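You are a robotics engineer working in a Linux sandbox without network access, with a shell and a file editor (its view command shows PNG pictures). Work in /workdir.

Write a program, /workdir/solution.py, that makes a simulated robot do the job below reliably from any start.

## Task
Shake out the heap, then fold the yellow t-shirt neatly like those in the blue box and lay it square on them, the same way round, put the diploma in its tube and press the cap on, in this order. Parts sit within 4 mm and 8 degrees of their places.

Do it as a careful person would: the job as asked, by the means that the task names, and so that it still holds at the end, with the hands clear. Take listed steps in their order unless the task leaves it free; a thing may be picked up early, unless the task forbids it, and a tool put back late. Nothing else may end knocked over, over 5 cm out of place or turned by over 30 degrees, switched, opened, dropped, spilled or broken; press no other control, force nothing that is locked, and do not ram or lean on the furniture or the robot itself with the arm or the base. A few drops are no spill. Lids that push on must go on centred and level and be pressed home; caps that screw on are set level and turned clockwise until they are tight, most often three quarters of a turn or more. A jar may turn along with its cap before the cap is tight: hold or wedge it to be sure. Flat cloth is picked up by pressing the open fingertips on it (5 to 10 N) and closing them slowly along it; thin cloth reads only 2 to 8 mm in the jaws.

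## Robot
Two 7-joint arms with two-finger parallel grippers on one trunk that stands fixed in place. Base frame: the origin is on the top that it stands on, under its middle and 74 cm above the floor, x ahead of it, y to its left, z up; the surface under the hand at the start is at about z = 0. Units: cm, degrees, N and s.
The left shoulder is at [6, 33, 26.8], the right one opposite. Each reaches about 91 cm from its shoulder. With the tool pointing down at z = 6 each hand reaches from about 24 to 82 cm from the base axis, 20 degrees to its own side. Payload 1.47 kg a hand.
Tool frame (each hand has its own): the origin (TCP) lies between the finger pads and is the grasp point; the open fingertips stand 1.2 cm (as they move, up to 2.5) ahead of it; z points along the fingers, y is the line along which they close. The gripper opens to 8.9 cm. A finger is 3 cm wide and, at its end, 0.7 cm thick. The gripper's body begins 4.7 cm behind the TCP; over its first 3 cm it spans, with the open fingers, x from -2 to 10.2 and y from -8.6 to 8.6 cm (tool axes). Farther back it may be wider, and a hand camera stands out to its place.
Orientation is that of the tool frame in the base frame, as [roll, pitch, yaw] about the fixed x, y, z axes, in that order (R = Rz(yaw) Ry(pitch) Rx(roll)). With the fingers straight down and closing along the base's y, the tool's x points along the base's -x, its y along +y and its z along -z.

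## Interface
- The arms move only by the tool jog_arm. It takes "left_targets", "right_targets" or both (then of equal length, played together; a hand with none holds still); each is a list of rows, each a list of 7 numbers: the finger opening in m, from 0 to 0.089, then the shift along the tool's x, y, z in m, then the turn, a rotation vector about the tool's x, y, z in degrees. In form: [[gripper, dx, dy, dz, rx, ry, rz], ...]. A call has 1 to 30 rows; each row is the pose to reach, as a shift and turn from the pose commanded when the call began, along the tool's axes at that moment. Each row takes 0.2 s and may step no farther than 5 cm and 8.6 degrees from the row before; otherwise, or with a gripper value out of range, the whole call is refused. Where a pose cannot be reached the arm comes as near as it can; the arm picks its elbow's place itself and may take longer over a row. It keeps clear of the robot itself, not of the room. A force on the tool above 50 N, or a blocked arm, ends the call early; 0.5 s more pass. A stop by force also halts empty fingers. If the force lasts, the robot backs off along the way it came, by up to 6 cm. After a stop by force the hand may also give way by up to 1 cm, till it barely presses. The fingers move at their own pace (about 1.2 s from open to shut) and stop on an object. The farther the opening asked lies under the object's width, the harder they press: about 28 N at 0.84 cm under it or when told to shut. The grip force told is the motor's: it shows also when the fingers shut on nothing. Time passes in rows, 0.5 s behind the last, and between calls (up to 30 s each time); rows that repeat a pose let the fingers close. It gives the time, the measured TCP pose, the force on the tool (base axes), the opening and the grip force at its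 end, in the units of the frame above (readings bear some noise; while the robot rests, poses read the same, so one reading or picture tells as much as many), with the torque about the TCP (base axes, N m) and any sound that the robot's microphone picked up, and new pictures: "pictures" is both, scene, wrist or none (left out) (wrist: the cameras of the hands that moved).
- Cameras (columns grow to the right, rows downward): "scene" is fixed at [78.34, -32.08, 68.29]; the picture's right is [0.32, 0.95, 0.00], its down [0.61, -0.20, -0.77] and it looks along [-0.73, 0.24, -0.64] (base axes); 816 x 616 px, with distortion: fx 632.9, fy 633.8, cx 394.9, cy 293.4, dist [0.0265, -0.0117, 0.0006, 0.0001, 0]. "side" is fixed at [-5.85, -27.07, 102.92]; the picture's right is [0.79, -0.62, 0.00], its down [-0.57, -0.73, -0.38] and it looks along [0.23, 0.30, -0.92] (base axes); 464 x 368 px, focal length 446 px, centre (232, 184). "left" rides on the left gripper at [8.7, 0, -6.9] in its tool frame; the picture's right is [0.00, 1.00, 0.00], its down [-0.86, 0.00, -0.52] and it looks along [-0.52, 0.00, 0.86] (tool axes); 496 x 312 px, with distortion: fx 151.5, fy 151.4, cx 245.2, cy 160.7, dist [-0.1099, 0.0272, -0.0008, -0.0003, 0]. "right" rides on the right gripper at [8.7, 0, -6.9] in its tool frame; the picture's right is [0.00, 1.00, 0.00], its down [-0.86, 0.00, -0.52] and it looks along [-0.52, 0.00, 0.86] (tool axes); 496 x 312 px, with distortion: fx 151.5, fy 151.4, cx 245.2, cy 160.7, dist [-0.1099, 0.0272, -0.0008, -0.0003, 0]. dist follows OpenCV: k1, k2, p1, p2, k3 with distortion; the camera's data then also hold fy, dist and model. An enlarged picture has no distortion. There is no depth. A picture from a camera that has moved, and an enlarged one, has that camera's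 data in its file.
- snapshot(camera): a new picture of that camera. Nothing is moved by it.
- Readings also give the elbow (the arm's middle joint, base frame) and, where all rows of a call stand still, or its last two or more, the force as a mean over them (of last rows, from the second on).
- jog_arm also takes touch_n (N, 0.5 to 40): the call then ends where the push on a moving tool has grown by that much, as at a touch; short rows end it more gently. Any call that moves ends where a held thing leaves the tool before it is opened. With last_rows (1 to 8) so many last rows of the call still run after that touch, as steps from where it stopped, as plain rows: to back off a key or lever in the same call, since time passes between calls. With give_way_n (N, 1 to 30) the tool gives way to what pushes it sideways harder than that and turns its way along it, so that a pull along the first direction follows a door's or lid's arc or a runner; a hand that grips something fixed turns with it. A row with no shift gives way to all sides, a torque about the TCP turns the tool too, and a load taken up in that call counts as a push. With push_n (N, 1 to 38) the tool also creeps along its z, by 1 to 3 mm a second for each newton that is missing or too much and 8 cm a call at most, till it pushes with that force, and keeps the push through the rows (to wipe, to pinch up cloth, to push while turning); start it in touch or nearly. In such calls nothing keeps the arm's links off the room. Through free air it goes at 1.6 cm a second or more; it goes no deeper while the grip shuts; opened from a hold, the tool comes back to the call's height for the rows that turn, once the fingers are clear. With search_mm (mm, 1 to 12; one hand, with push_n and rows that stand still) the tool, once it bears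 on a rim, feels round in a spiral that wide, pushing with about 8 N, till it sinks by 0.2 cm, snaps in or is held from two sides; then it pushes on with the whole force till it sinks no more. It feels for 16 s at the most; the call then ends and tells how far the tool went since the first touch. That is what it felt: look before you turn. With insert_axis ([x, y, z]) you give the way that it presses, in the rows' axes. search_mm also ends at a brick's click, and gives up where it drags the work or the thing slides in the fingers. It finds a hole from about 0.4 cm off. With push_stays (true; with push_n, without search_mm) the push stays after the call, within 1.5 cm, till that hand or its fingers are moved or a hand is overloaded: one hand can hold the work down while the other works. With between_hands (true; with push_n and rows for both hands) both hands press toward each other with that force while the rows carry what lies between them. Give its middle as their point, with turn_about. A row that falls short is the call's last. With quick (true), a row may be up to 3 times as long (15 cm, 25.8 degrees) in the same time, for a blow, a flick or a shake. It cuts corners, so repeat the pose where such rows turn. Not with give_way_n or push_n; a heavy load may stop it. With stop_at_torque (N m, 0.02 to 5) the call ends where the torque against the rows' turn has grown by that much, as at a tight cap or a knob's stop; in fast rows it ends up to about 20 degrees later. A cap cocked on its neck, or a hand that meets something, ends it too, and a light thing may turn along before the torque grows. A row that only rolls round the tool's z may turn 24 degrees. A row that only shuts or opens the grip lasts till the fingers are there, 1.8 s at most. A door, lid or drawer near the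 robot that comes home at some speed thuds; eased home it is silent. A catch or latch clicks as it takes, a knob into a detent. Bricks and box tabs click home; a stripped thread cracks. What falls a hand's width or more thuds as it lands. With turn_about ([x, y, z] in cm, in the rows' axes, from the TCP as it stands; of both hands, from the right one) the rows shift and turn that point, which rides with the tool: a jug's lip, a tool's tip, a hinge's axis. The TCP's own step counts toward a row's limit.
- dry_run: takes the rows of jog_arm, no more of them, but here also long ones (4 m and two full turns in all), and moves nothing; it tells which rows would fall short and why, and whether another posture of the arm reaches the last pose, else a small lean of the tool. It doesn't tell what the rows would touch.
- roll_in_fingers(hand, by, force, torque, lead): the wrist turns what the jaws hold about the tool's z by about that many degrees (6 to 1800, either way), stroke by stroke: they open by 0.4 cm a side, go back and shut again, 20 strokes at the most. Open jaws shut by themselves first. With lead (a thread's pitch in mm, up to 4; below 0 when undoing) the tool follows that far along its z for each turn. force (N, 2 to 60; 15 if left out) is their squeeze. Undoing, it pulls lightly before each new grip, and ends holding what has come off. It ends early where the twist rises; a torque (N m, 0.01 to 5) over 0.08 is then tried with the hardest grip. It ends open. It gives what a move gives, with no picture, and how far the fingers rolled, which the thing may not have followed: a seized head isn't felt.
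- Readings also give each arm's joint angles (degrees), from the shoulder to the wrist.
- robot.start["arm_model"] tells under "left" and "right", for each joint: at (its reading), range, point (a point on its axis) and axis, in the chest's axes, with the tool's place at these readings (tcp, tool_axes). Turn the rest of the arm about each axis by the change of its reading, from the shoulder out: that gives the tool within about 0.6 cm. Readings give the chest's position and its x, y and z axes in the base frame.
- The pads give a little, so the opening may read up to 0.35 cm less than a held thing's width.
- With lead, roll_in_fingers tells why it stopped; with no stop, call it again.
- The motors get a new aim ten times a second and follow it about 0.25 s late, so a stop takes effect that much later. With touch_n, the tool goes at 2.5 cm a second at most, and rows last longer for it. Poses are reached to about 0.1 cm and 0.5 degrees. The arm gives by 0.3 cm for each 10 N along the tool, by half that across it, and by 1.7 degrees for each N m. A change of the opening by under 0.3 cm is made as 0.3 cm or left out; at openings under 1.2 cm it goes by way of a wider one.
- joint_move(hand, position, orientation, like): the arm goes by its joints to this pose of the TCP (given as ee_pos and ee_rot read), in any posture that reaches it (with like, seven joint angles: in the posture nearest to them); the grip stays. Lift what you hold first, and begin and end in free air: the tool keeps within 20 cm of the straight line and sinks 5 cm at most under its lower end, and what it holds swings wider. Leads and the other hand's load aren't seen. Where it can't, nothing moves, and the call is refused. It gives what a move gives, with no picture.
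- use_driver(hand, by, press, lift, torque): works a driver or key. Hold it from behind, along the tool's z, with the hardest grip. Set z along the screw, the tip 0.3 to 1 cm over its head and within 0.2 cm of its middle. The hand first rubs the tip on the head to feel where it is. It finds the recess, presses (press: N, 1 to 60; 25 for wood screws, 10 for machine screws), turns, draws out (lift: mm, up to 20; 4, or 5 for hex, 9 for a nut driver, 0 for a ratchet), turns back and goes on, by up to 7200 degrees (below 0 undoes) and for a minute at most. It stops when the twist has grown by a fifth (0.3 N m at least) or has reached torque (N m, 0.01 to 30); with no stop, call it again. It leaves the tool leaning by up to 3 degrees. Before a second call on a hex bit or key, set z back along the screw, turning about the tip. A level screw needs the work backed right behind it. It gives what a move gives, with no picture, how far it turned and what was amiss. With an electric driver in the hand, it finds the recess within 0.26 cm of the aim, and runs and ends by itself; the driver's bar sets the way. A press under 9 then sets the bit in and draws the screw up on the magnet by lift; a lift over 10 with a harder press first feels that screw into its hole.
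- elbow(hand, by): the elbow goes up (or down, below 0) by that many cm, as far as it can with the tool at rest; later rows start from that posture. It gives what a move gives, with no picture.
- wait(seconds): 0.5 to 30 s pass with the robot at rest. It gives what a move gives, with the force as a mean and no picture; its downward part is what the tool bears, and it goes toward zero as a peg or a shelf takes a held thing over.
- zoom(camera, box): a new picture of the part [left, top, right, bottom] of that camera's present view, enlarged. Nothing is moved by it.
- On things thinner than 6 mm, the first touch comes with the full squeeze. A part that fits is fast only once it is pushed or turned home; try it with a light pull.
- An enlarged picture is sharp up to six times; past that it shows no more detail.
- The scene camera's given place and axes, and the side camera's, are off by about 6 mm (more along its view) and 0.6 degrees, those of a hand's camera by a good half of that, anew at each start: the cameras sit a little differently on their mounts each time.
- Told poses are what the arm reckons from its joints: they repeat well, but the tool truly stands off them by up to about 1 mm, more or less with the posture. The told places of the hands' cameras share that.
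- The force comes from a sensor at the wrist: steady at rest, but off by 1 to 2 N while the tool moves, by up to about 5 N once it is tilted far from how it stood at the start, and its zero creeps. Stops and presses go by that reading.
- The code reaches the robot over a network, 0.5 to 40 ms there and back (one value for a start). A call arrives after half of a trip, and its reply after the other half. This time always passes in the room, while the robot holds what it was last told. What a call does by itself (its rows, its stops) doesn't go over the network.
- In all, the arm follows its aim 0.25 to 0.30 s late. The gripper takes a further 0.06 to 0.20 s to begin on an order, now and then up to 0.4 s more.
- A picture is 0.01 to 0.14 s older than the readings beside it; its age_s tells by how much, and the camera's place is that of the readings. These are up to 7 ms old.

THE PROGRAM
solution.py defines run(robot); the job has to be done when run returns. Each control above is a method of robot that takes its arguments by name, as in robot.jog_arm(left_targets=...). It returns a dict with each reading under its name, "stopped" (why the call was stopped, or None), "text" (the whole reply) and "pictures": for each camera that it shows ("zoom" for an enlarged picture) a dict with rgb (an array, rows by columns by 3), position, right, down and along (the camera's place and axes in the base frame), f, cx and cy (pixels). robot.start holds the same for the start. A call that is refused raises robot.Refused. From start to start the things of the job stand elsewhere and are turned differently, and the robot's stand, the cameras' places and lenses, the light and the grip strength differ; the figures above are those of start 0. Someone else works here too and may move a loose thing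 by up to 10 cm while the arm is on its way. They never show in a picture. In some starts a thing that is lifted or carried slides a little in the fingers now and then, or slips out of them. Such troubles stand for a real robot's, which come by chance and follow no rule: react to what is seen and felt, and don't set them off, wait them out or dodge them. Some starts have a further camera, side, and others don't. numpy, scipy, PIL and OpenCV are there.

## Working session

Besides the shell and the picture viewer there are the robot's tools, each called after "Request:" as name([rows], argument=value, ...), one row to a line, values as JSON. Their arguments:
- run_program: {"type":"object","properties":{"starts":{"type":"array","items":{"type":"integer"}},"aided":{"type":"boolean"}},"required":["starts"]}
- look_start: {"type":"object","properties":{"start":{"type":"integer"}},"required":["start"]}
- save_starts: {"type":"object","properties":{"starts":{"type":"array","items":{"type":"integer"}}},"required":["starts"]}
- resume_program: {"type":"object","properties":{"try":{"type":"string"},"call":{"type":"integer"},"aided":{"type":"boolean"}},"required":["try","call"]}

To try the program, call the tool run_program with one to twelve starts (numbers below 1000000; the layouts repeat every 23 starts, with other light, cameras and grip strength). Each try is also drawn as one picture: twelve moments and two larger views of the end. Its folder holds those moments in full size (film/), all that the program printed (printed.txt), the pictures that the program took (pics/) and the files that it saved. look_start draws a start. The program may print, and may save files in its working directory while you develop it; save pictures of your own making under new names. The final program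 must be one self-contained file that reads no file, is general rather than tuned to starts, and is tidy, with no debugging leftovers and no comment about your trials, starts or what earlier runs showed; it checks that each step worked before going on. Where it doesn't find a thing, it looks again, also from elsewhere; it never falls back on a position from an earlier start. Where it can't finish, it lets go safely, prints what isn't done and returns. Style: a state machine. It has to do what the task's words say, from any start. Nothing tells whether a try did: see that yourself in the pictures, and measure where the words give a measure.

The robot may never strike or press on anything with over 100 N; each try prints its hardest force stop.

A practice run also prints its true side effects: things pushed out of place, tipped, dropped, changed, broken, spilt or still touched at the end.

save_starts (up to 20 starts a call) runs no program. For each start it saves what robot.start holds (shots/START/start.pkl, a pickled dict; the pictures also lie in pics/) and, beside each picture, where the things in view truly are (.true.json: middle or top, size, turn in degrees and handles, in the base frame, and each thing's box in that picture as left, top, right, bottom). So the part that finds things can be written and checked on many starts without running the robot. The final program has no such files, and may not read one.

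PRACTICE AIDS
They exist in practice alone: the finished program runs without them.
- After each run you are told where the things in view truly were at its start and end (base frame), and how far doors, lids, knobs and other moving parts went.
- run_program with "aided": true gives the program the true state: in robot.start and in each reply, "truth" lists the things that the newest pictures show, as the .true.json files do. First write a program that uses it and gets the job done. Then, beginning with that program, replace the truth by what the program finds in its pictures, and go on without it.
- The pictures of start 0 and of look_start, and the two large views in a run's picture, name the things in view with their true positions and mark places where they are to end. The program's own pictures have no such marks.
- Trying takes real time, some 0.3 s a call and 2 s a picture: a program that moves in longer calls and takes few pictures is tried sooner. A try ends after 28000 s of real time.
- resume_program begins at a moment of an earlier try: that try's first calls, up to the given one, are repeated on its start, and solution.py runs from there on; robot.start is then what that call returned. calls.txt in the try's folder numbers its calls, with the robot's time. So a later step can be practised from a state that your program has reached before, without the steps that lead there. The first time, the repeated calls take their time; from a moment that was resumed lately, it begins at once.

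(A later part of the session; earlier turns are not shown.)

```bash
cd /workdir && cat src/a_motion.py src/c_see.py src/c_shirt.py src/dev.py src/dev2.py src/ids.py
```

```text
import itertools
from dataclasses import dataclass, replace

import cv2
import numpy as np
from scipy import ndimage
from scipy.optimize import least_squares, minimize
from scipy.spatial.transform import Rotation

HANDS = ("left", "right")
OPEN = 8.9
FINGERTIP = 2.4
UP = np.array([0.0, 0.0, 1.0])
CAMERA_IN_TOOL = np.array([8.7, 0.0, -6.9])
CAMERA_TILT = 31.0


class Trouble(Exception):
    """A step did not go as planned."""


# ---------------------------------------------------------------- geometry

def heading(degrees):
    a = np.radians(degrees)
    return np.array([np.cos(a), np.sin(a), 0.0])


def azimuth(v):
    return float(np.degrees(np.arctan2(v[1], v[0])))


def wrap(degrees):
    return (degrees + 180.0) % 360.0 - 180.0


def at(p, z):
    return np.array([p[0], p[1], z], float)


def norm(v):
    return float(np.linalg.norm(v))


def turn(axis, degrees):
    return Rotation.from_rotvec(np.radians(degrees) * np.asarray(axis, float)).as_matrix()


def lean(toward, degrees):
    """The rotation that tips an upright hand's body toward a compass direction."""
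    return turn(heading(toward + 90.0), degrees)


def upright(camera_side):
    """Fingers straight down, with the hand's camera toward a compass direction."""
    return turn(UP, camera_side) @ np.diag([1.0, -1.0, -1.0])


def frames(poses):
    """TCP places and tool axes of poses (fingertip x, y, z, camera side, lean x, lean y, opening)."""
    tilt = Rotation.from_rotvec(np.c_[-poses[:, 5], poses[:, 4], np.zeros(len(poses))], degrees=True)
    R = (tilt * Rotation.from_rotvec(np.outer(poses[:, 3], UP), degrees=True)).as_matrix() * [1, -1, -1]
    return poses[:, :3] - FINGERTIP * R[:, :, 2], R


def other(hand):
    return HANDS[hand == "left"]


# ---------------------------------------------------------------- arm model

# Balls that cover the right arm standing straight up: joint, place from the shoulder, radius.
ARM_BALLS = np.array([
    (0, 0, 0, 0, 5.5), (0, 0, 0, -8, 5), (0, 0, 0, -15, 5), (0, 0, 0, -22, 5.3),
    (1, 0, 8, 0, 5.5), (1, 0, 8, 7, 5), (1, 0, 5, 13, 5), (1, 0, 0, 16, 5),
    (2, 0, -1, 22, 5), (2, 5.2, -7, 29.3, 5.2), (3, 5.2, 0.5, 29.3, 5.4),
    (3, 0, 0, 35, 5), (3, -2.5, 0, 41, 4.6), (3, -2.5, 0, 46, 4.6), (4, -2.5, -1, 51, 4.6),
    (4, -2.5, -6, 57, 4), (4, -2.5, -6, 63.5, 4.2), (5, -2.5, 0, 63.5, 4.2),
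    (5, -10.1, 0, 63, 4.8), (5, -10.1, 0, 68, 4.2), (5, -10.1, 0, 73, 4.2)])
# Balls that cover the hand, in tool axes: place, radius, and how each follows the opening.
HAND_BALLS = np.array([
    (0, 2.3, -6.3, 3.6, 0), (0, -2.3, -6.3, 3.6, 0), (0, 1.9, -11, 4.1, 0), (0, -1.9, -11, 4.1, 0),
    (0, 0, -16.5, 5.3, 0), (9.2, 0, -7.8, 2.4, 0), (5.5, 0, -10, 1.8, 0), (-3.6, 0, -10, 2.9, 0),
    (0, 3.8, -4.7, 2.0, 0.33), (0, -3.8, -4.7, 2.0, -0.33), (0, 0.8, -1.5, 1.7, 0.5), (0, -0.8, -1.5, 1.7, -0.5)])
RADII = np.r_[ARM_BALLS[:, 4], HAND_BALLS[:, 3]]
ROOT, WRIST = slice(0, 8), slice(15, None)
# The robot's own camera post.
POST = np.array([(0, 0, 3, 4.8), (3.5, 0, 10.5, 3.2), (-2, 0, 10.5, 3.5), (-7, 0, 11, 4), (-12, 0, 78, 9)]
                + [(2.5 - 0.26 * z, 0, z, 2.6) for z in range(15, 70, 4)], float)
# The arms keep out of these boxes (low corner, high corner) beyond the table's left edge.
KEEP_OUT = np.array([[(-99, 43, -99), (23, 99, 32)], [(-99, 45, -99), (-7.5, 99, 60)],
                     [(-99, 50, -99), (23, 99, 42)]], float)


def jacobian(tcp, points, axes):
    return np.concatenate([np.cross(axes, tcp[:, None] - points) / 30, axes], 2)


class Arm:
    """Kinematics of one arm; every method works on a batch of postures (radians)."""

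    def __init__(self, start, hand):
        model = start["arm_model"][hand]
        origin, axes = np.array(start["chest position"]), np.array(start["chest axes"])
        self.limits = np.radians(model["range"])
        self.points = np.array(model["point"]) @ axes + origin
        self.axes = np.array(model["axis"]) @ axes
        self.axes /= np.linalg.norm(self.axes, axis=1, keepdims=True)
        self.tcp = np.array(model["tcp"]) @ axes + origin
        self.tool = (np.array(model["tool_axes"]) @ axes).T
        self.tcp, self.tool, self.points, self.axes = (v[0] for v in self.forward(-np.radians([model["at"]]))[:4])
        self.base = self.points[0]
        self.mirror = np.sign(self.axes[0, 2])

    def forward(self, q):
        """Tool place and axes, joint points and axes, and each link's turn and shift."""
        K = np.cross(np.eye(3), self.axes[:, None])
        steps = np.eye(3) + np.sin(q)[..., None, None] * K + (1 - np.cos(q))[..., None, None] * (K @ K)
        R, t = np.eye(3)[None], np.zeros((len(q), 3))
        points, turns, shifts = [], [], []
        for i in range(7):
            points.append(R @ self.points[i] + t)
            R = R @ steps[:, i]
            t = points[-1] - R @ self.points[i]
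            turns.append(R)
            shifts.append(t)
        turns = np.stack(turns, 1)
        axes = np.einsum("njab,jb->nja", turns, self.axes)
        return R @ self.tcp + t, R @ self.tool, np.stack(points, 1), axes, turns, np.stack(shifts, 1)

    def follow(self, q, p, R, rounds=2):
        """The postures that jogging from q to the poses ends in, and by how much they miss (cm)."""
        for i in range(rounds + 1):
            tcp, tool, points, axes = self.forward(q)[:4]
            error = np.c_[(p - tcp) / 30, Rotation.from_matrix(R @ tool.transpose(0, 2, 1)).as_rotvec()]
            if i == rounds:
                return q, 30 * np.linalg.norm(error, axis=1)
            J = jacobian(tcp, points, axes)
            dq = (J @ np.linalg.solve(J.transpose(0, 2, 1) @ J + 3e-4 * np.eye(6), error[..., None]))[..., 0]
            dq *= 0.4 / np.maximum(0.4, np.abs(dq).max(1, keepdims=True))
            q = np.clip(q + dq, self.limits[:, 0] + 0.05, self.limits[:, 1] - 0.05)

    def plain(self, p, R):
        """Postures with the elbow up for the poses, and by how much they miss (cm)."""
        wrist = p - 25 * R[:, :, 2] - self.base
        bearing = np.arctan2(wrist[:, 1], wrist[:, 0])
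        side = R[:, :, 0] + R[:, :, 2] * R[:, 2:, 0] / (1.001 - R[:, 2:, 2])
        q = np.tile(np.radians([0.0, 0, 0, 110, 0, 70, 0]), (len(p), 1))
        q[:, 0] = self.mirror * bearing
        q[:, 6] = self.mirror * np.radians(wrap(np.degrees(bearing - np.arctan2(side[:, 1], side[:, 0]))))
        return self.follow(q, p, R, rounds=9)

    def elbow_up(self, q):
        """The postures after their elbows have gone up with the tool at rest, and how far they rose."""
        p, R, before = self.forward(q)[:3]
        for _ in range(8):
            tcp, _, points, axes = self.forward(q)[:4]
            free = np.linalg.svd(jacobian(tcp, points, axes))[0][:, :, -1]
            slope = (np.cross(axes[:, :3], points[:, 3:4] - points[:, :3])[..., 2] * free[:, :3]).sum(1, keepdims=True)
            if np.abs(slope).max() < 2:
                break
            q = self.follow(q + np.sign(slope) * np.clip(0.12 * (np.abs(slope) - 1.5), 0, 0.22) * free, p, R, 1)[0]
        return q, points[:, 3, 2] - before[:, 3, 2]

    def sweep(self, q, first, last, steps, things):
        """Jogs between poses: the end postures and, for each step, the arm's balls and its margins (cm)."""
        balls, margins = [], []
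        stride = np.linalg.norm((last - first) * [4, 4, 4, 0.4, 1.7, 1.7, 0], axis=1) / steps + 3
        for share in np.arange(1, steps + 1) / steps:
            before, (q, miss) = q, self.follow(q, *frames(first + share * (last - first)))
            swing = np.degrees(np.abs(q - before)[:, :4].max(1)) / stride
            balls.append(self.balls(q, last[0, 6]).astype(np.float32))
            margins.append(np.c_[clearance(balls[-1], things), 3.3 - 3 * miss, 4.5 - 2 * swing, self.spare(q) / 6])
        return q, np.stack(balls, 1), np.stack(margins, 1)

    def spare(self, q):
        """How many degrees the postures stay from the joints' limits and from a stretched elbow."""
        margins = np.degrees(np.abs(q[..., None] - self.limits)).min(2)
        margins[:, 3] = np.minimum(np.degrees(q[:, 3]) - 35, margins[:, 3] + 7)
        return margins.min(1)

    def balls(self, q, opening):
        tcp, tool, _, _, turns, shifts = self.forward(q)
        joint = ARM_BALLS[:, 0].astype(int)
        rest = self.base + ARM_BALLS[:, 1:4] * [1, self.mirror, 1]
        hand = HAND_BALLS[:, :3] + np.outer(HAND_BALLS[:, 4], [0, opening, 0])
        return np.concatenate([np.einsum("njab,jb->nja", turns[:, joint], rest) + shifts[:, joint],
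                               np.einsum("nab,jb->nja", tool, hand) + tcp[:, None]], 1)


def gaps(a, ra, b, rb):
    """The least gap between two sets of balls, for each member of the batch."""
    square = (a * a).sum(-1)[..., None] + (b * b).sum(-1)[..., None, :] - 2 * a @ np.swapaxes(b, -1, -2)
    return (np.sqrt(np.maximum(square, 0)) - ra[:, None] - rb).min((-1, -2))


def clearance(balls, things):
    """How far an arm stays from the post, the given things, the keep-out boxes, the table and itself."""
    moving, radii = balls[..., 4:, :], RADII[4:]
    fixed = np.r_[POST, things]
    outside = np.maximum(KEEP_OUT[:, 0] - moving[..., None, :], moving[..., None, :] - KEEP_OUT[:, 1])
    return np.c_[gaps(moving, radii, fixed[:, :3], fixed[:, 3]),
                 (np.linalg.norm(np.maximum(outside, 0), axis=-1).min(-1) - radii).min(-1),
                 (moving[..., :-2, 2] - radii[:-2]).min(-1) + 1.5,
                 gaps(balls[..., WRIST, :], RADII[WRIST], balls[..., ROOT, :], RADII[ROOT])]


# ---------------------------------------------------------------- pictures

def project(picture, points):
    """The pixels at which a picture shows points of the base frame."""
    x, y, z = ((points - picture["position"]) @ picture[axis] for axis in ("right", "down", "along"))
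    x, y = x / np.maximum(z, 0.1), y / np.maximum(z, 0.1)
    k1, k2, p1, p2, k3 = np.zeros(5) if picture.get("dist") is None else picture["dist"]
    r = x * x + y * y
    gain = 1 + r * (k1 + r * (k2 + r * k3))
    x, y = x * gain + 2 * p1 * x * y + p2 * (r + 2 * x * x), y * gain + p1 * (r + 2 * y * y) + 2 * p2 * x * y
    return np.stack([x * picture["f"] + picture["cx"], y * picture.get("fy", picture["f"]) + picture["cy"]], -1)


def table_colour(picture):
    """The colour of the table top, which fills most of a picture from above."""
    rgb = cv2.blur(picture["rgb"], (5, 5))[::4, ::4].reshape(-1, 3).astype(float)
    grey = rgb[rgb.min(1) > 0.65 * rgb.max(1)]
    return np.median(grey[grey.sum(1) > np.percentile(grey.sum(1), 35)], axis=0)


class Chart:
    """A picture redrawn as a map of a level plane, with the table's colour as white."""

    def __init__(self, picture, white, middle, reach, scale=5):
        self.camera, self.scale, self.z = np.array(picture["position"], float), scale, middle[2]
        self.origin = np.array(middle[:2]) - reach
        self.grid = self.place(np.moveaxis(np.indices((int(2 * reach * scale) + 1,) * 2), 0, -1))
        pixels = project(picture, self.grid).astype(np.float32)
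        self.rgb = cv2.remap(cv2.GaussianBlur((picture["rgb"] / white).astype(np.float32), (0, 0), 0.8),
                             pixels, None, cv2.INTER_LINEAR, borderMode=cv2.BORDER_REPLICATE)
        self.seen = ((pixels >= 0) & (pixels < picture["rgb"].shape[1::-1])).all(-1)
        r, g, b = np.moveaxis(self.rgb + 0.01, -1, 0)
        warm = self.seen & (g > 0.66 * r) & (r > 0.14)
        self.yellow = warm & (g < r) & (b / g < 0.9 * g / r - 0.14)
        self.brown = warm & (g < 0.85 * r) & (b < 0.76 * g) & ~self.yellow
        self.red = self.seen & (g < 0.62 * r) & (b > 0.6 * g) & (b < 0.75 * r) & (r > 0.25)
        self.blue = self.seen & (r < 0.7 * b) & (g < 0.9 * b) & (b > 0.1)
        self.green = self.seen & (g > 1.08 * r) & (g > 1.18 * b) & (g > 0.2)

    def place(self, index):
        xy = np.asarray(index) / self.scale + self.origin
        return np.concatenate([xy, np.full(xy.shape[:-1] + (1,), self.z)], -1)

    def index(self, points):
        return (np.asarray(points)[..., :2] - self.origin) * self.scale

    def sample(self, field, points):
        index = np.moveaxis(self.index(np.atleast_2d(points)), -1, 0)
        return ndimage.map_coordinates(field.astype(np.float32, copy=False), index, order=1, mode="nearest")

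    def raised(self, points, z):
        """Where what is drawn at the points truly is, if it lies at height z."""
        return self.camera + (points - self.camera) * (self.camera[2] - z) / (self.camera[2] - points[..., 2:])

    def area(self, mask):
        return mask.sum() / self.scale ** 2

    def morph(self, mask, operation, size):
        kernel = cv2.getStructuringElement(cv2.MORPH_ELLIPSE, (int(size * self.scale) | 1,) * 2)
        return cv2.morphologyEx(mask.astype(np.uint8), operation, kernel) > 0

    def blobs(self, mask, least):
        """The connected parts of a mask that cover at least so many square cm, largest first."""
        labels, _ = ndimage.label(mask)
        sizes = np.bincount(labels.ravel())[1:] / self.scale ** 2
        return [labels == i + 1 for i in np.argsort(-sizes) if sizes[i] >= least]

    def outside(self, mask):
        """For each cell, how far it lies outside the mask (below zero inside)."""
        inner, outer = (cv2.distanceTransform(m.astype(np.uint8), cv2.DIST_L2, 5) for m in (mask, ~mask))
        return (outer - inner + mask - 0.5) / self.scale

    def outline(self, mask):
        contours, _ = cv2.findContours(mask.astype(np.uint8), cv2.RETR_EXTERNAL, cv2.CHAIN_APPROX_NONE)
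        return self.place(max(contours, key=len)[:, 0, ::-1])

    def cloth(self):
        """The yellow garments in view, largest first."""
        mask = ndimage.binary_fill_holes(self.morph(self.morph(self.yellow, cv2.MORPH_OPEN, 0.6), cv2.MORPH_CLOSE, 1.0))
        return self.blobs(self.morph(mask, cv2.MORPH_OPEN, 1.0), 60)

    def rims(self, radius):
        """Centres of round edges of about a radius, clearest first; the side away from the camera counts most."""
        logs = cv2.GaussianBlur(np.log(self.rgb + 0.25), (0, 0), 0.04 * self.scale)
        gx, gy = (np.gradient(logs, axis=axis) for axis in (0, 1))
        strength = np.sqrt((gx * gx + gy * gy).sum(-1))
        weight = self.seen / (strength + 1e-6) / (strength + 0.08)
        cos, sin = weight * (gx * gx - gy * gy).sum(-1), weight * 2 * (gx * gy).sum(-1)
        span = int(1.3 * radius * self.scale)
        x, y = np.mgrid[-span:span + 1, -span:span + 1] / self.scale
        bearing = np.arctan2(y, x)
        far = 0.3 + (np.cos(bearing - np.radians(azimuth(self.grid.mean((0, 1)) - self.camera))) > -0.1)
        scores = []
        for size in radius * np.array([0.96, 1, 1.04]):
            ring = far * np.exp(-((np.hypot(x, y) - size) * self.scale) ** 2)
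            ring = ring / ring.sum() * np.exp(2j * bearing)
            scores.append(cv2.filter2D(cos, -1, ring.real) + cv2.filter2D(sin, -1, ring.imag))
        score = np.max(scores, axis=0)
        peaks = np.argwhere((score > 0.28) & (score == ndimage.maximum_filter(score, span)))
        return self.place(peaks[np.argsort(-score[tuple(peaks.T)])])

    def near(self, point, radius):
        return np.hypot(*np.moveaxis(self.grid[..., :2] - point[:2], -1, 0)) < radius


# ---------------------------------------------------------------- the round things

@dataclass(frozen=True)
class Round:
    name: str
    top: float
    rim: float
    width: float


TUBE = Round("tube", 16.3, 1.87, 4.2)
DIPLOMA = Round("diploma", 15.4, 1.27, 2.7)
CAP = Round("cap", 2.5, 2.15, 4.4)


def find_round(chart, thing):
    """The centre of the thing's top in a chart of that height, or None."""
    for centre in chart.rims(thing.rim)[:12]:
        inside = chart.near(centre, 0.7 * thing.rim)
        colour = np.median(chart.rgb[inside], axis=0)
        if thing is TUBE:
            fits = colour[0] < 0.45 and 1.5 < chart.area(chart.blue & chart.near(centre, 7)) < 40
        elif thing is DIPLOMA:
            rim = np.percentile(chart.rgb[chart.near(centre, 1.1 * thing.rim) & ~inside], 75, axis=0)
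            fits = rim.min() > max(0.45, 0.62 * rim.max()) and 0.6 * colour.max() < colour.min() < 0.75 * rim.min()
        else:
            fits = chart.yellow[inside].mean() > 0.8 and chart.area(chart.yellow & chart.near(centre, 4)) < 27
        if fits:
            return centre
    return None


# ---------------------------------------------------------------- the shirt

# Half the outline of the shirt lying flat, from the middle of the hem to the nape: (across, up) in cm.
HALF_OUTLINE = np.array([(0, 0), (15.5, 0), (15.3, 25.7), (18.2, 23.8), (22.6, 32.2), (11.3, 36.8), (5.2, 39.6),
                         (3, 38.8), (0, 38.5)])
HEM, ARMPIT, UNDERARM, CUFF, SHOULDER, COLLAR = HALF_OUTLINE[1:7]


@dataclass
class Frame:
    """A place on the table with a direction: up points from a shirt's hem to its collar."""
    origin: np.ndarray
    angle: float

    @property
    def up(self):
        return heading(self.angle)

    @property
    def across(self):
        return heading(self.angle - 90)

    def __call__(self, across, up, z=0.0):
        return at(self.origin, z) + np.multiply.outer(across, self.across) + np.multiply.outer(up, self.up)

    def local(self, points):
        return (points - self.origin) @ self.across, (points - self.origin) @ self.up


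def outline_samples():
    """Points all round the flat shirt's outline, with the outward direction at each."""
    points, normals = [], []
    for a, b in itertools.pairwise(HALF_OUTLINE):
        count = int(norm(b - a) / 1.6) + 1
        points += [a + (b - a) * (i + 0.5) / count for i in range(count)]
        normals += [np.array([b[1] - a[1], a[0] - b[0]]) / norm(b - a)] * count
    return tuple(np.r_[v, np.array(v) * [-1, 1]] for v in (points, normals))


OUTLINE, OUTWARD = outline_samples()
SLEEVES = (np.abs(OUTLINE[:, 0]) > SHOULDER[0]) & (OUTLINE[:, 1] > UNDERARM[1])
WHOLE = np.where(SLEEVES, 0.25, 1.0)
HEM_END = WHOLE * (OUTLINE[:, 1] < 9)


def fit_shirt(chart, mask, weights, angles=range(0, 360, 6)):
    """Lays the weighted part of the flat outline on a silhouette: its frame and mean misfit (cm)."""
    field = chart.outside(mask).astype(np.float32)
    used = weights > 0
    depth = np.repeat([0.0, -2.5], used.sum())
    probes = (np.tile(OUTLINE[used], (2, 1)) + depth[:, None] * np.tile(OUTWARD[used], (2, 1))) @ [1, 1j]
    weight = np.r_[weights[used], weights[used]] / weights.sum()

    def errors(origin, angle):
        spots = np.asarray(origin)[..., None] + probes * np.exp(1j * np.radians(angle - 90))
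        found = chart.sample(field, np.stack([spots.real, spots.imag], -1))
        return np.where(depth < 0, np.maximum(0, found + 0.7), found)

    edge = chart.outline(mask)[::chart.scale, :2] @ [1, 1j]
    tries = []
    for angle, anchor in itertools.product(angles, OUTLINE[weights == 1][[0, -1]] @ [1, 1j]):
        origins = edge - anchor * np.exp(1j * np.radians(angle - 90))
        misfit = np.minimum(np.abs(errors(origins, angle)), 3) @ weight
        tries.append((misfit.min(), origins[misfit.argmin()], angle))
    fits = []
    for _, origin, angle in sorted(tries, key=lambda t: t[0])[:4]:
        x = least_squares(lambda x: errors(x[0] + 1j * x[1], x[2]) * np.sqrt(weight / weight.max()),
                          [origin.real, origin.imag, angle + 720], loss="cauchy", f_scale=0.7,
                          x_scale=[1, 1, 3], diff_step=1e-3, max_nfev=20).x
        fits.append((Frame(at(x, 0), wrap(x[2])), float(np.minimum(np.abs(errors(x[0] + 1j * x[1], x[2])), 3) @ weight)))
    return min(fits, key=lambda fit: fit[1])


@dataclass
class Grip:
    """A spot on the table for the fingertips, and the direction in which the cloth's edge points there."""
    spot: np.ndarray
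    outward: float
    opening: float = 4.0
    lean: float = 0.0
    askew: float = 0.0
    sweep: float = 0.0


def edge_grip(chart, mask, near, depth):
    """A grip so deep inside the silhouette from its edge point nearest to a place."""
    edge = chart.outline(mask)
    point = edge[np.linalg.norm(edge - near, axis=1).argmin()]
    outward = azimuth(point - chart.grid[mask & chart.near(point, 3.5)].mean(0))
    return Grip(at(point - depth * heading(outward), 0), outward)


def far_ends(chart, mask):
    """Pairs of pointed ends of a crumpled silhouette, the farthest apart first."""
    edge = chart.outline(mask)
    blunt = chart.sample(cv2.GaussianBlur(mask.astype(np.float32), (0, 0), 1.8 * chart.scale), edge)
    ends = np.flatnonzero(blunt == ndimage.minimum_filter1d(blunt, 4 * chart.scale, mode="wrap"))
    pairs = sorted(itertools.combinations(ends, 2), key=lambda p: 20 * blunt[list(p)].sum() - norm(edge[p[0]] - edge[p[1]]))
    return [(edge[a], edge[b]) for a, b in pairs]


def fit_box(chart, mask, angle=None):
    """A folded garment's middle and long direction (the one nearest to angle), width and length."""
    edge = chart.outline(mask)
    step = (np.roll(edge, 4 * chart.scale, axis=0) - edge)[:, :2] @ [1, 1j]
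    square = np.degrees(np.angle((step ** 4).sum())) / 4
    for _ in range(3):
        off = (np.degrees(np.angle(step)) - square + 45) % 90 - 45
        square += np.average(off, weights=np.exp(-(off / 12) ** 2))
    if angle is None:
        angle = max(square, square + 90, key=lambda a: np.ptp(edge @ heading(a)))
    frame = Frame(np.zeros(3), angle + (square - angle + 45) % 90 - 45)
    across, up = frame.local(chart.grid[mask])
    sides = np.percentile(across, [5, 95])
    ends = np.percentile(up, [0.3, 99.7])
    return Frame(frame(sides.mean(), ends.mean()), frame.angle), np.ptp(sides) / 0.9, np.ptp(ends) + 0.4

import time,traceback
_T0=time.time()
_MODEL={'arm_model': {'left': {'at': [34.95, 1.85, 11.2, 85.61, -0.34, 92.53, -133.79], 'range': [[-175.0, 175.0], [-116.0, 118.0], [-175.0, 175.0], [-3.0, 181.0], [-175.0, 175.0], [-95.0, 178.0], [-175.0, 175.0]], 'point': [[6.0, 33.0, 0.0], [6.0, 33.0, 0.0], [6.78, 32.46, 29.29], [10.41, 28.67, 29.12], [33.92, 4.3, 38.4], [33.92, 4.3, 38.4], [39.19, -1.19, 28.71]], 'axis': [[0.0, 0.0, -1.0], [0.5728, 0.8197, 0.0], [-0.0265, 0.0185, -0.9995], [0.721, 0.6929, -0.0063], [-0.6924, 0.7201, -0.045], [0.7208, 0.6931, -0.0003], [-0.0003, 0.0008, 1.0]], 'slides': [False, False, False, False, False, False, False], 'tcp': [39.2, -1.2, 13.73], 'tool_axes': [[-1.0, -0.0015, -0.0003], [-0.0015, 1.0, -0.0008], [0.0003, -0.0008, -1.0]]}, 'right': {'at': [67.57, -58.76, -34.83, 127.6, -30.16, 103.83, -140.16], 'range': [[-175.0, 175.0], [-116.0, 118.0], [-175.0, 175.0], [-3.0, 181.0], [-175.0, 175.0], [-95.0, 178.0], [-175.0, 175.0]], 'point': [[6.0, -33.0, 0.0], [6.0, -33.0, 0.0], [-3.56, -56.16, 15.2], [0.07, -55.23, 18.88], [26.88, -37.97, 33.6], [26.88, -37.97, 33.6], [32.72, -33.1, 23.9]], 'axis': [[0.0, 0.0, 1.0], [-0.9244, 0.3815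, 0.0], [-0.3262, -0.7903, 0.5186], [-0.6458, 0.587, 0.4883], [0.746, 0.6214, 0.2396], [-0.6401, 0.7683, 0.0007], [0.0001, 0.0009, -1.0]], 'slides': [False, False, False, False, False, False, False], 'tcp': [32.72, -33.09, 8.92], 'tool_axes': [[-1.0, 0.0006, -0.0001], [0.0006, 1.0, 0.0009], [0.0001, 0.0009, -1.0]]}}, 'chest position': [-0.01, 0.08, 26.81], 'chest axes': [[1.0, 0.0001, 0.0], [-0.0001, 1.0, 0.0], [0.0, 0.0, 1.0]]}
def _note(s,hands):
    l=s.last
    def one(h):
        p=s.pose(h)
        return f"{h[0]}:{np.round(p[:3],1).tolist()} {np.round(p[3:6]).astype(int).tolist()} F{l[h+'_force']} w{l[h+'_width']:.2f}".replace(', ',',')+(f' MISS{norm(hands[h][:3]-p[:3]):.1f}' if isinstance(hands,dict) and not l['stopped'] and norm(hands[h][:3]-p[:3])>.7 else '')
    f=[x.name for x in traceback.extract_stack()[:-1] if x.name not in('play','move','go','grip','repose')][-1]
    print(f"[{l['clock']:.1f}|{time.time()-_T0:.0f}] {f}",*[one(h) for h in hands],getattr(s,'info',''),(l['stopped'] or '').replace('the force on the tool changed by as much as was asked','touch').split(';')[0][:120],l.get('extra',''));s.info=''
Hands.note=_note
_init=Hands.__init__
def _init2(s,robot):
    if 'arm_model' not in robot.start:
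        print('resumed',list(robot.start));st=dict(_MODEL);st.update(robot.start if 'left_ee_pos' in robot.start else robot.wait(seconds=.5));robot.start=st
    _init(s,robot)
    for h in HANDS:
        if s.last[h+'_grasp_force']>3 or s.opening[h]<1.2: s.opening[h]=0.0
Hands.__init__=_init2
def truth(robot,cam):
    r=robot.snapshot(camera=cam)
    for t in r.get('truth',[]):
        if t['name']=='yellow t-shirt': print('   truth',{k:v for k,v in t.items() if k not in('name','box')})
    return r
def why(arm,q,w,things):
    b=arm.balls(q[None],w)[0];m=b[4:];r=RADII[4:];o=np.maximum(KEEP_OUT[:,0]-m[:,None],m[:,None]-KEEP_OUT[:,1])
    k=np.linalg.norm(np.maximum(o,0),axis=-1)-r[:,None]
    d={'post':gaps(m,r,POST[:,:3],POST[:,3]),'things':gaps(m,r,things[:,:3],things[:,3]) if len(things) else 9,'keep%d'%k.min(0).argmin():k.min(),'table':(m[:-2,2]-r[:-2]).min()+1.5,'self':gaps(b[WRIST],RADII[WRIST],b[ROOT],RADII[ROOT]),'lim':arm.spare(q[None])[0]/6}
    return ','.join(f'{n}={v:.1f}' for n,v in d.items() if v<2)
VAR={'spin':[-90,90,90,-90,90,90,-90,90,90,90,-90,90],'first':[38,40],'wipe':[3.5,3.5,1.0],'hem_slant':[-45,-45,0,0],'cuff_slant':[20,-27],
 'loop':[1.3,1.3,0.7],'short':[3,3,3,3,3,3,1.5,1.5,1.5,4,4,4],'bite':[2],'scoop':[4,12,12,4],'sweep':[1,1,0],'slants':[(0,0),(40,-45),(0,-45),(40,-90)]}
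ORDER=[0,1,2,4,5,6,7,9,12,13,15,16]
_K=[0]
def V(n): return VAR[n][_K[0]%len(VAR[n])]
_N=[0]
def _show(s,tag,pts=(),W=None):
    c=s.chart;k=1.5;o=np.ascontiguousarray(cv2.resize(np.clip(c.rgb*170,0,255).astype(np.uint8)*c.seen[...,None],None,fx=k,fy=k))
    px=lambda P:np.round(c.index(P)[...,::-1]*k).astype(np.int32)
    if W is not None:
        if isinstance(W,Frame):
            f=W;print('   edges',*[[round(float(s.reach_along(Frame(f.origin,f.angle-90*m),-m*u)),1) for u in(3,12,20,28,34)] for m in(-1,1)],'fit',round(fit_shirt(c,s.mask,WHOLE,[f.angle])[1],2),np.round([*s.site.local(f.origin),f.angle],1))
        else: f,e=fit_shirt(c,s.mask,W);tag+=f' {e:.2f}'
        for m in(1,-1): cv2.polylines(o,[px(f(*(HALF_OUTLINE*[m,1]).T))],False,(0,0,255),1)
    for i,p in enumerate(pts): cv2.circle(o,tuple(px(p).tolist()),3,(255,0,255) if i<2 else (0,255,255),-1)
    o=np.ascontiguousarray(o[::-1,::-1,::-1]);_N[0]+=1;print('   SHOW',tag,round(c.area(s.mask)),'up' if s.face_up() else 'down')
    m=int(7*c.scale*k);o=np.ascontiguousarray(o[m:-m,m:-m])
    cv2.putText(o,tag,(4,o.shape[0]-8),0,.6,(0,0,0),2);cv2.imwrite(f'dbg_{_N[0]:02d}_{tag.split()[0]}.png',o)
Job.show=_show
Job.peek=lambda s:None
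def _spy(s):
    s.robot.snapshot(camera='scene');s.robot.snapshot(camera='right')
Job.spy=_spy
_run=run
def run(robot):
    k=which(robot);_K[0]=ORDER.index(k) if k in ORDER else 0
    print('VAR',k,{n:V(n) for n in VAR})
    snap=robot.snapshot
    def snapshot(camera):
        r=snap(camera=camera)
        for t in r.get('truth',[]):
            if t['name']=='yellow t-shirt' and camera=='right': print('   truth',*[str(t[n]).replace(' ','') for n in('lies_open','top_z','own_corners','neck','corners')])
        return r
    robot.snapshot=snapshot
    try: _run(robot)
    except Exception as e:
        print('EXC',repr(e),[(x.name,x.lineno) for x in traceback.extract_tb(e.__traceback__)][2:]);_print(repr(e)[:150])
IDS={(78.3, -32.1): 0, (79.7, -27.4): 1, (128.7, -49.6): 2, (-55.2, -55.2): 3, (92.0, 44.0): 4, (72.3, 17.7): 5, (80.8, -35.8): 6, (75.9, 27.2): 7, (96.3, 46.3): 8, (91.3, -15.3): 9, (-47.8, -64.4): 10, (-53.0, -30.1): 11, (83.8, -27.0): 12, (87.3, 18.8): 13, (-16.3, -57.4): 14, (81.9, -14.4): 15, (74.3, -39.6): 16, (-46.8, -31.3): 17, (-37.7, -47.1): 18, (78.1, 13.7): 19, (-43.8, -35.8): 20, (-59.7, -29.5): 21, (81.2, 48.4): 22, (103.7, 33.2): 23, (81.3, -32.2): 24, (73.9, -18.0): 25, (104.0, -41.8): 26, (-58.4, -52.6): 27, (85.8, -28.2): 28, (83.2, -28.6): 29, (69.8, 15.9): 30, (127.2, -55.7): 31, (-54.0, -48.7): 32, (91.4, 47.7): 33, (94.7, -42.2): 34, (75.9, 28.4): 35, (63.4, 37.5): 36, (-40.1, -36.4): 37, (81.1, -29.4): 38, (94.1, 56.4): 39}
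def which(robot): return None if 'scene' not in robot.start.get('pictures',{}) else IDS.get(tuple(np.round(robot.start['pictures']['scene']['position'][:2],1).tolist()))

_log=open('log.txt','w')
_print=print
def print(*a,**k): _print(*a,file=_log,flush=True)
```

```bash
cd /workdir && cat show.py last.py o.py mk.sh ft.sh; for k in 0 1 2 4 5 6 7 9 12 13 15 16; do echo "$k: $(head -1 runs/013_start$k/log.txt)"; ls runs/013_start$k | grep dbg | tr '\n' ' '; echo; done
```

```text
import sys,glob,os
from mont import *
# usage: show.py out cols scale patterns...
out,cols,sc=sys.argv[1],int(sys.argv[2]),float(sys.argv[3])
fs=[]
for p in sys.argv[4:]: fs+=[f for f in sorted(glob.glob('runs/'+p)) if '/000_' not in f and f.endswith('png')]
ims=[cv2.imread(f)[...,::-1] for f in fs]
ims=[cv2.resize(i,None,fx=ims[0].shape[0]/i.shape[0],fy=ims[0].shape[0]/i.shape[0],interpolation=cv2.INTER_AREA) for i in ims]
sc=min(sc,1800/(cols*max(i.shape[1] for i in ims)))
save('v/'+out+'.png',mont(ims,cols,sc,[f.split('/')[1].replace('start','')+' '+os.path.basename(f)[:-4] for f in fs]))
# last.py out run cols 'kind:indices' starts...   e.g. scene:-4,-3 zoom:-1
import sys,glob,os
from mont import *
out,run,cols=sys.argv[1],sys.argv[2],int(sys.argv[3]);spec=[a for a in sys.argv[4:] if ':' in a];ks=[a for a in sys.argv[4:] if ':' not in a]
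fs=[]
for k in ks:
    for sp in spec:
        kind,idx=sp.split(':');L=sorted(glob.glob(f'runs/{run}_start{k}/pics/*_{kind}.png'))
        fs+=[L[int(i)] for i in idx.split(',')]
ims=[cv2.imread(f)[...,::-1] for f in fs]
W=1800//cols;ims=[cv2.resize(i,(W,int(W*i.shape[0]/i.shape[1])),interpolation=cv2.INTER_AREA) for i in ims]
save('v/'+out+'.png',mont(ims,cols,1,[f.split('/')[1].split('start')[1]+' '+os.path.basename(f)[:-4] for f in fs]))
import sys,glob,os
from mont import *
# o.py out cols s x0 x1 y0 y1 z globs
out,cols,s=sys.argv[1],int(sys.argv[2]),float(sys.argv[3]);x0,x1,y0,y1,z=map(float,sys.argv[4:9])
fs=[]
for p in sys.argv[9:]: fs+=[f for f in sorted(glob.glob('runs/'+p)) if '/000_' not in f and f.endswith('png')]
save('v/'+out+'.png',mont([ortho(loadpic(f),x0,x1,y0,y1,s,z) for f in fs],cols,1,[f.split('/')[1].replace('start','')+' '+os.path.basename(f)[:-4] for f in fs]))
cat src/a_motion.py src/b_hands.py $(ls src/c_*.py 2>/dev/null) src/ids.py src/dev.py $(for f in "$@"; do echo src/$f.py; done) > solution.py; date
sh mk.sh d_job dev2 >/dev/null
export OMP_NUM_THREADS=1 OPENBLAS_NUM_THREADS=1
python fake2.py 0 1f 2 4f 5 6f > /tmp/o1.txt & python fake2.py 7 9 12 13f 15 16 > /tmp/o2.txt; wait
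cat /tmp/o1.txt /tmp/o2.txt > /tmp/o.txt
python - <<'F'
import re
for part in open('/tmp/o.txt').read().split('--- ')[1:]:
    L=part.split('\n');out=[]
    for l in L:
        m=re.search(r'<(\d+) ([-\d.]+)>',l);w=[x for x in re.findall(r'!!(\w+=[-\d.]+)',l) if float(x.split('=')[1])<1.0]
        if (m and (int(m[1]) or float(m[2])<1.7)) or w: out.append(f"{l.split('.')[0][1:]}:{l.split()[1]}{m[0] if m else ''}{','.join(w)}")
        if l.startswith('EXC'): out.append(l[:150])
    print(L[0],re.findall(r'\n\[(\S+)\]',part)[-1],'el',part.count('ELBOW'),*out)
F
0: VAR 0 {'spin': -90, 'first': 38, 'wipe': 3.5, 'hem_slant': -45, 'cuff_slant': 20, 'loop': 1.3, 'short': 3, 'bite': 2, 'scoop': 4, 'sweep': 1, 'slants': (0, 0)}
dbg_01_hem.png dbg_02_side.png dbg_03_side.png dbg_04_strip.png dbg_05_packet.png 
1: VAR 1 {'spin': 90, 'first': 40, 'wipe': 3.5, 'hem_slant': -45, 'cuff_slant': -27, 'loop': 1.3, 'short': 3, 'bite': 2, 'scoop': 12, 'sweep': 1, 'slants': (40, -45)}
dbg_01_hem.png dbg_02_side.png dbg_03_side.png 
2: VAR 2 {'spin': 90, 'first': 38, 'wipe': 1.0, 'hem_slant': 0, 'cuff_slant': 20, 'loop': 0.7, 'short': 3, 'bite': 2, 'scoop': 12, 'sweep': 0, 'slants': (0, -45)}
dbg_01_hem.png dbg_02_side.png dbg_03_side.png dbg_04_strip.png dbg_05_packet.png 
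4: VAR 4 {'spin': -90, 'first': 40, 'wipe': 3.5, 'hem_slant': 0, 'cuff_slant': -27, 'loop': 1.3, 'short': 3, 'bite': 2, 'scoop': 4, 'sweep': 1, 'slants': (40, -90)}
dbg_01_hem.png dbg_02_side.png 
5: VAR 5 {'spin': 90, 'first': 38, 'wipe': 3.5, 'hem_slant': -45, 'cuff_slant': 20, 'loop': 1.3, 'short': 3, 'bite': 2, 'scoop': 4, 'sweep': 1, 'slants': (0, 0)}
dbg_01_hem.png dbg_02_hem.png dbg_03_side.png dbg_04_side.png dbg_05_strip.png dbg_06_packet.png 
6: VAR 6 {'spin': 90, 'first': 40, 'wipe': 1.0, 'hem_slant': -45, 'cuff_slant': -27, 'loop': 0.7, 'short': 3, 'bite': 2, 'scoop': 12, 'sweep': 0, 'slants': (40, -45)}
dbg_01_hem.png 
7: VAR 7 {'spin': -90, 'first': 38, 'wipe': 3.5, 'hem_slant': 0, 'cuff_slant': 20, 'loop': 1.3, 'short': 1.5, 'bite': 2, 'scoop': 12, 'sweep': 1, 'slants': (0, -45)}
dbg_01_hem.png dbg_02_side.png dbg_03_side.png dbg_04_strip.png 
9: VAR 9 {'spin': 90, 'first': 40, 'wipe': 3.5, 'hem_slant': 0, 'cuff_slant': -27, 'loop': 1.3, 'short': 1.5, 'bite': 2, 'scoop': 4, 'sweep': 1, 'slants': (40, -90)}
dbg_01_hem.png dbg_02_side.png dbg_03_side.png 
12: VAR 12 {'spin': 90, 'first': 38, 'wipe': 1.0, 'hem_slant': -45, 'cuff_slant': 20, 'loop': 0.7, 'short': 1.5, 'bite': 2, 'scoop': 4, 'sweep': 0, 'slants': (0, 0)}
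dbg_01_hem.png dbg_02_side.png dbg_03_side.png 
13: VAR 13 {'spin': 90, 'first': 40, 'wipe': 3.5, 'hem_slant': -45, 'cuff_slant': -27, 'loop': 1.3, 'short': 4, 'bite': 2, 'scoop': 12, 'sweep': 1, 'slants': (40, -45)}
dbg_01_hem.png dbg_02_side.png dbg_03_side.png 
15: VAR 15 {'spin': -90, 'first': 38, 'wipe': 3.5, 'hem_slant': 0, 'cuff_slant': 20, 'loop': 1.3, 'short': 4, 'bite': 2, 'scoop': 12, 'sweep': 1, 'slants': (0, -45)}
dbg_01_hem.png dbg_02_hem.png dbg_03_hem.png 
16: VAR 16 {'spin': 90, 'first': 40, 'wipe': 1.0, 'hem_slant': 0, 'cuff_slant': -27, 'loop': 0.7, 'short': 4, 'bite': 2, 'scoop': 4, 'sweep': 0, 'slants': (40, -90)}
dbg_01_hem.png dbg_02_side.png dbg_03_side.png 
```

```bash
cd /workdir && python show.py a 6 1 '013_start0/dbg*' '013_start0/pics/*_zoom.png' >/dev/null; python show.py a 5 1 '013_start0/dbg*' '013_start2/dbg*' '013_start5/dbg_0[2-6]*' '013_start7/dbg*'; python show.py b 6 1 '013_start1/dbg*' '013_start9/dbg*' '013_start12/dbg*' '013_start13/dbg*' '013_start16/dbg*' '013_start15/dbg*' '013_start4/dbg*' '013_start6/dbg*'
```

```text
(no output)
```

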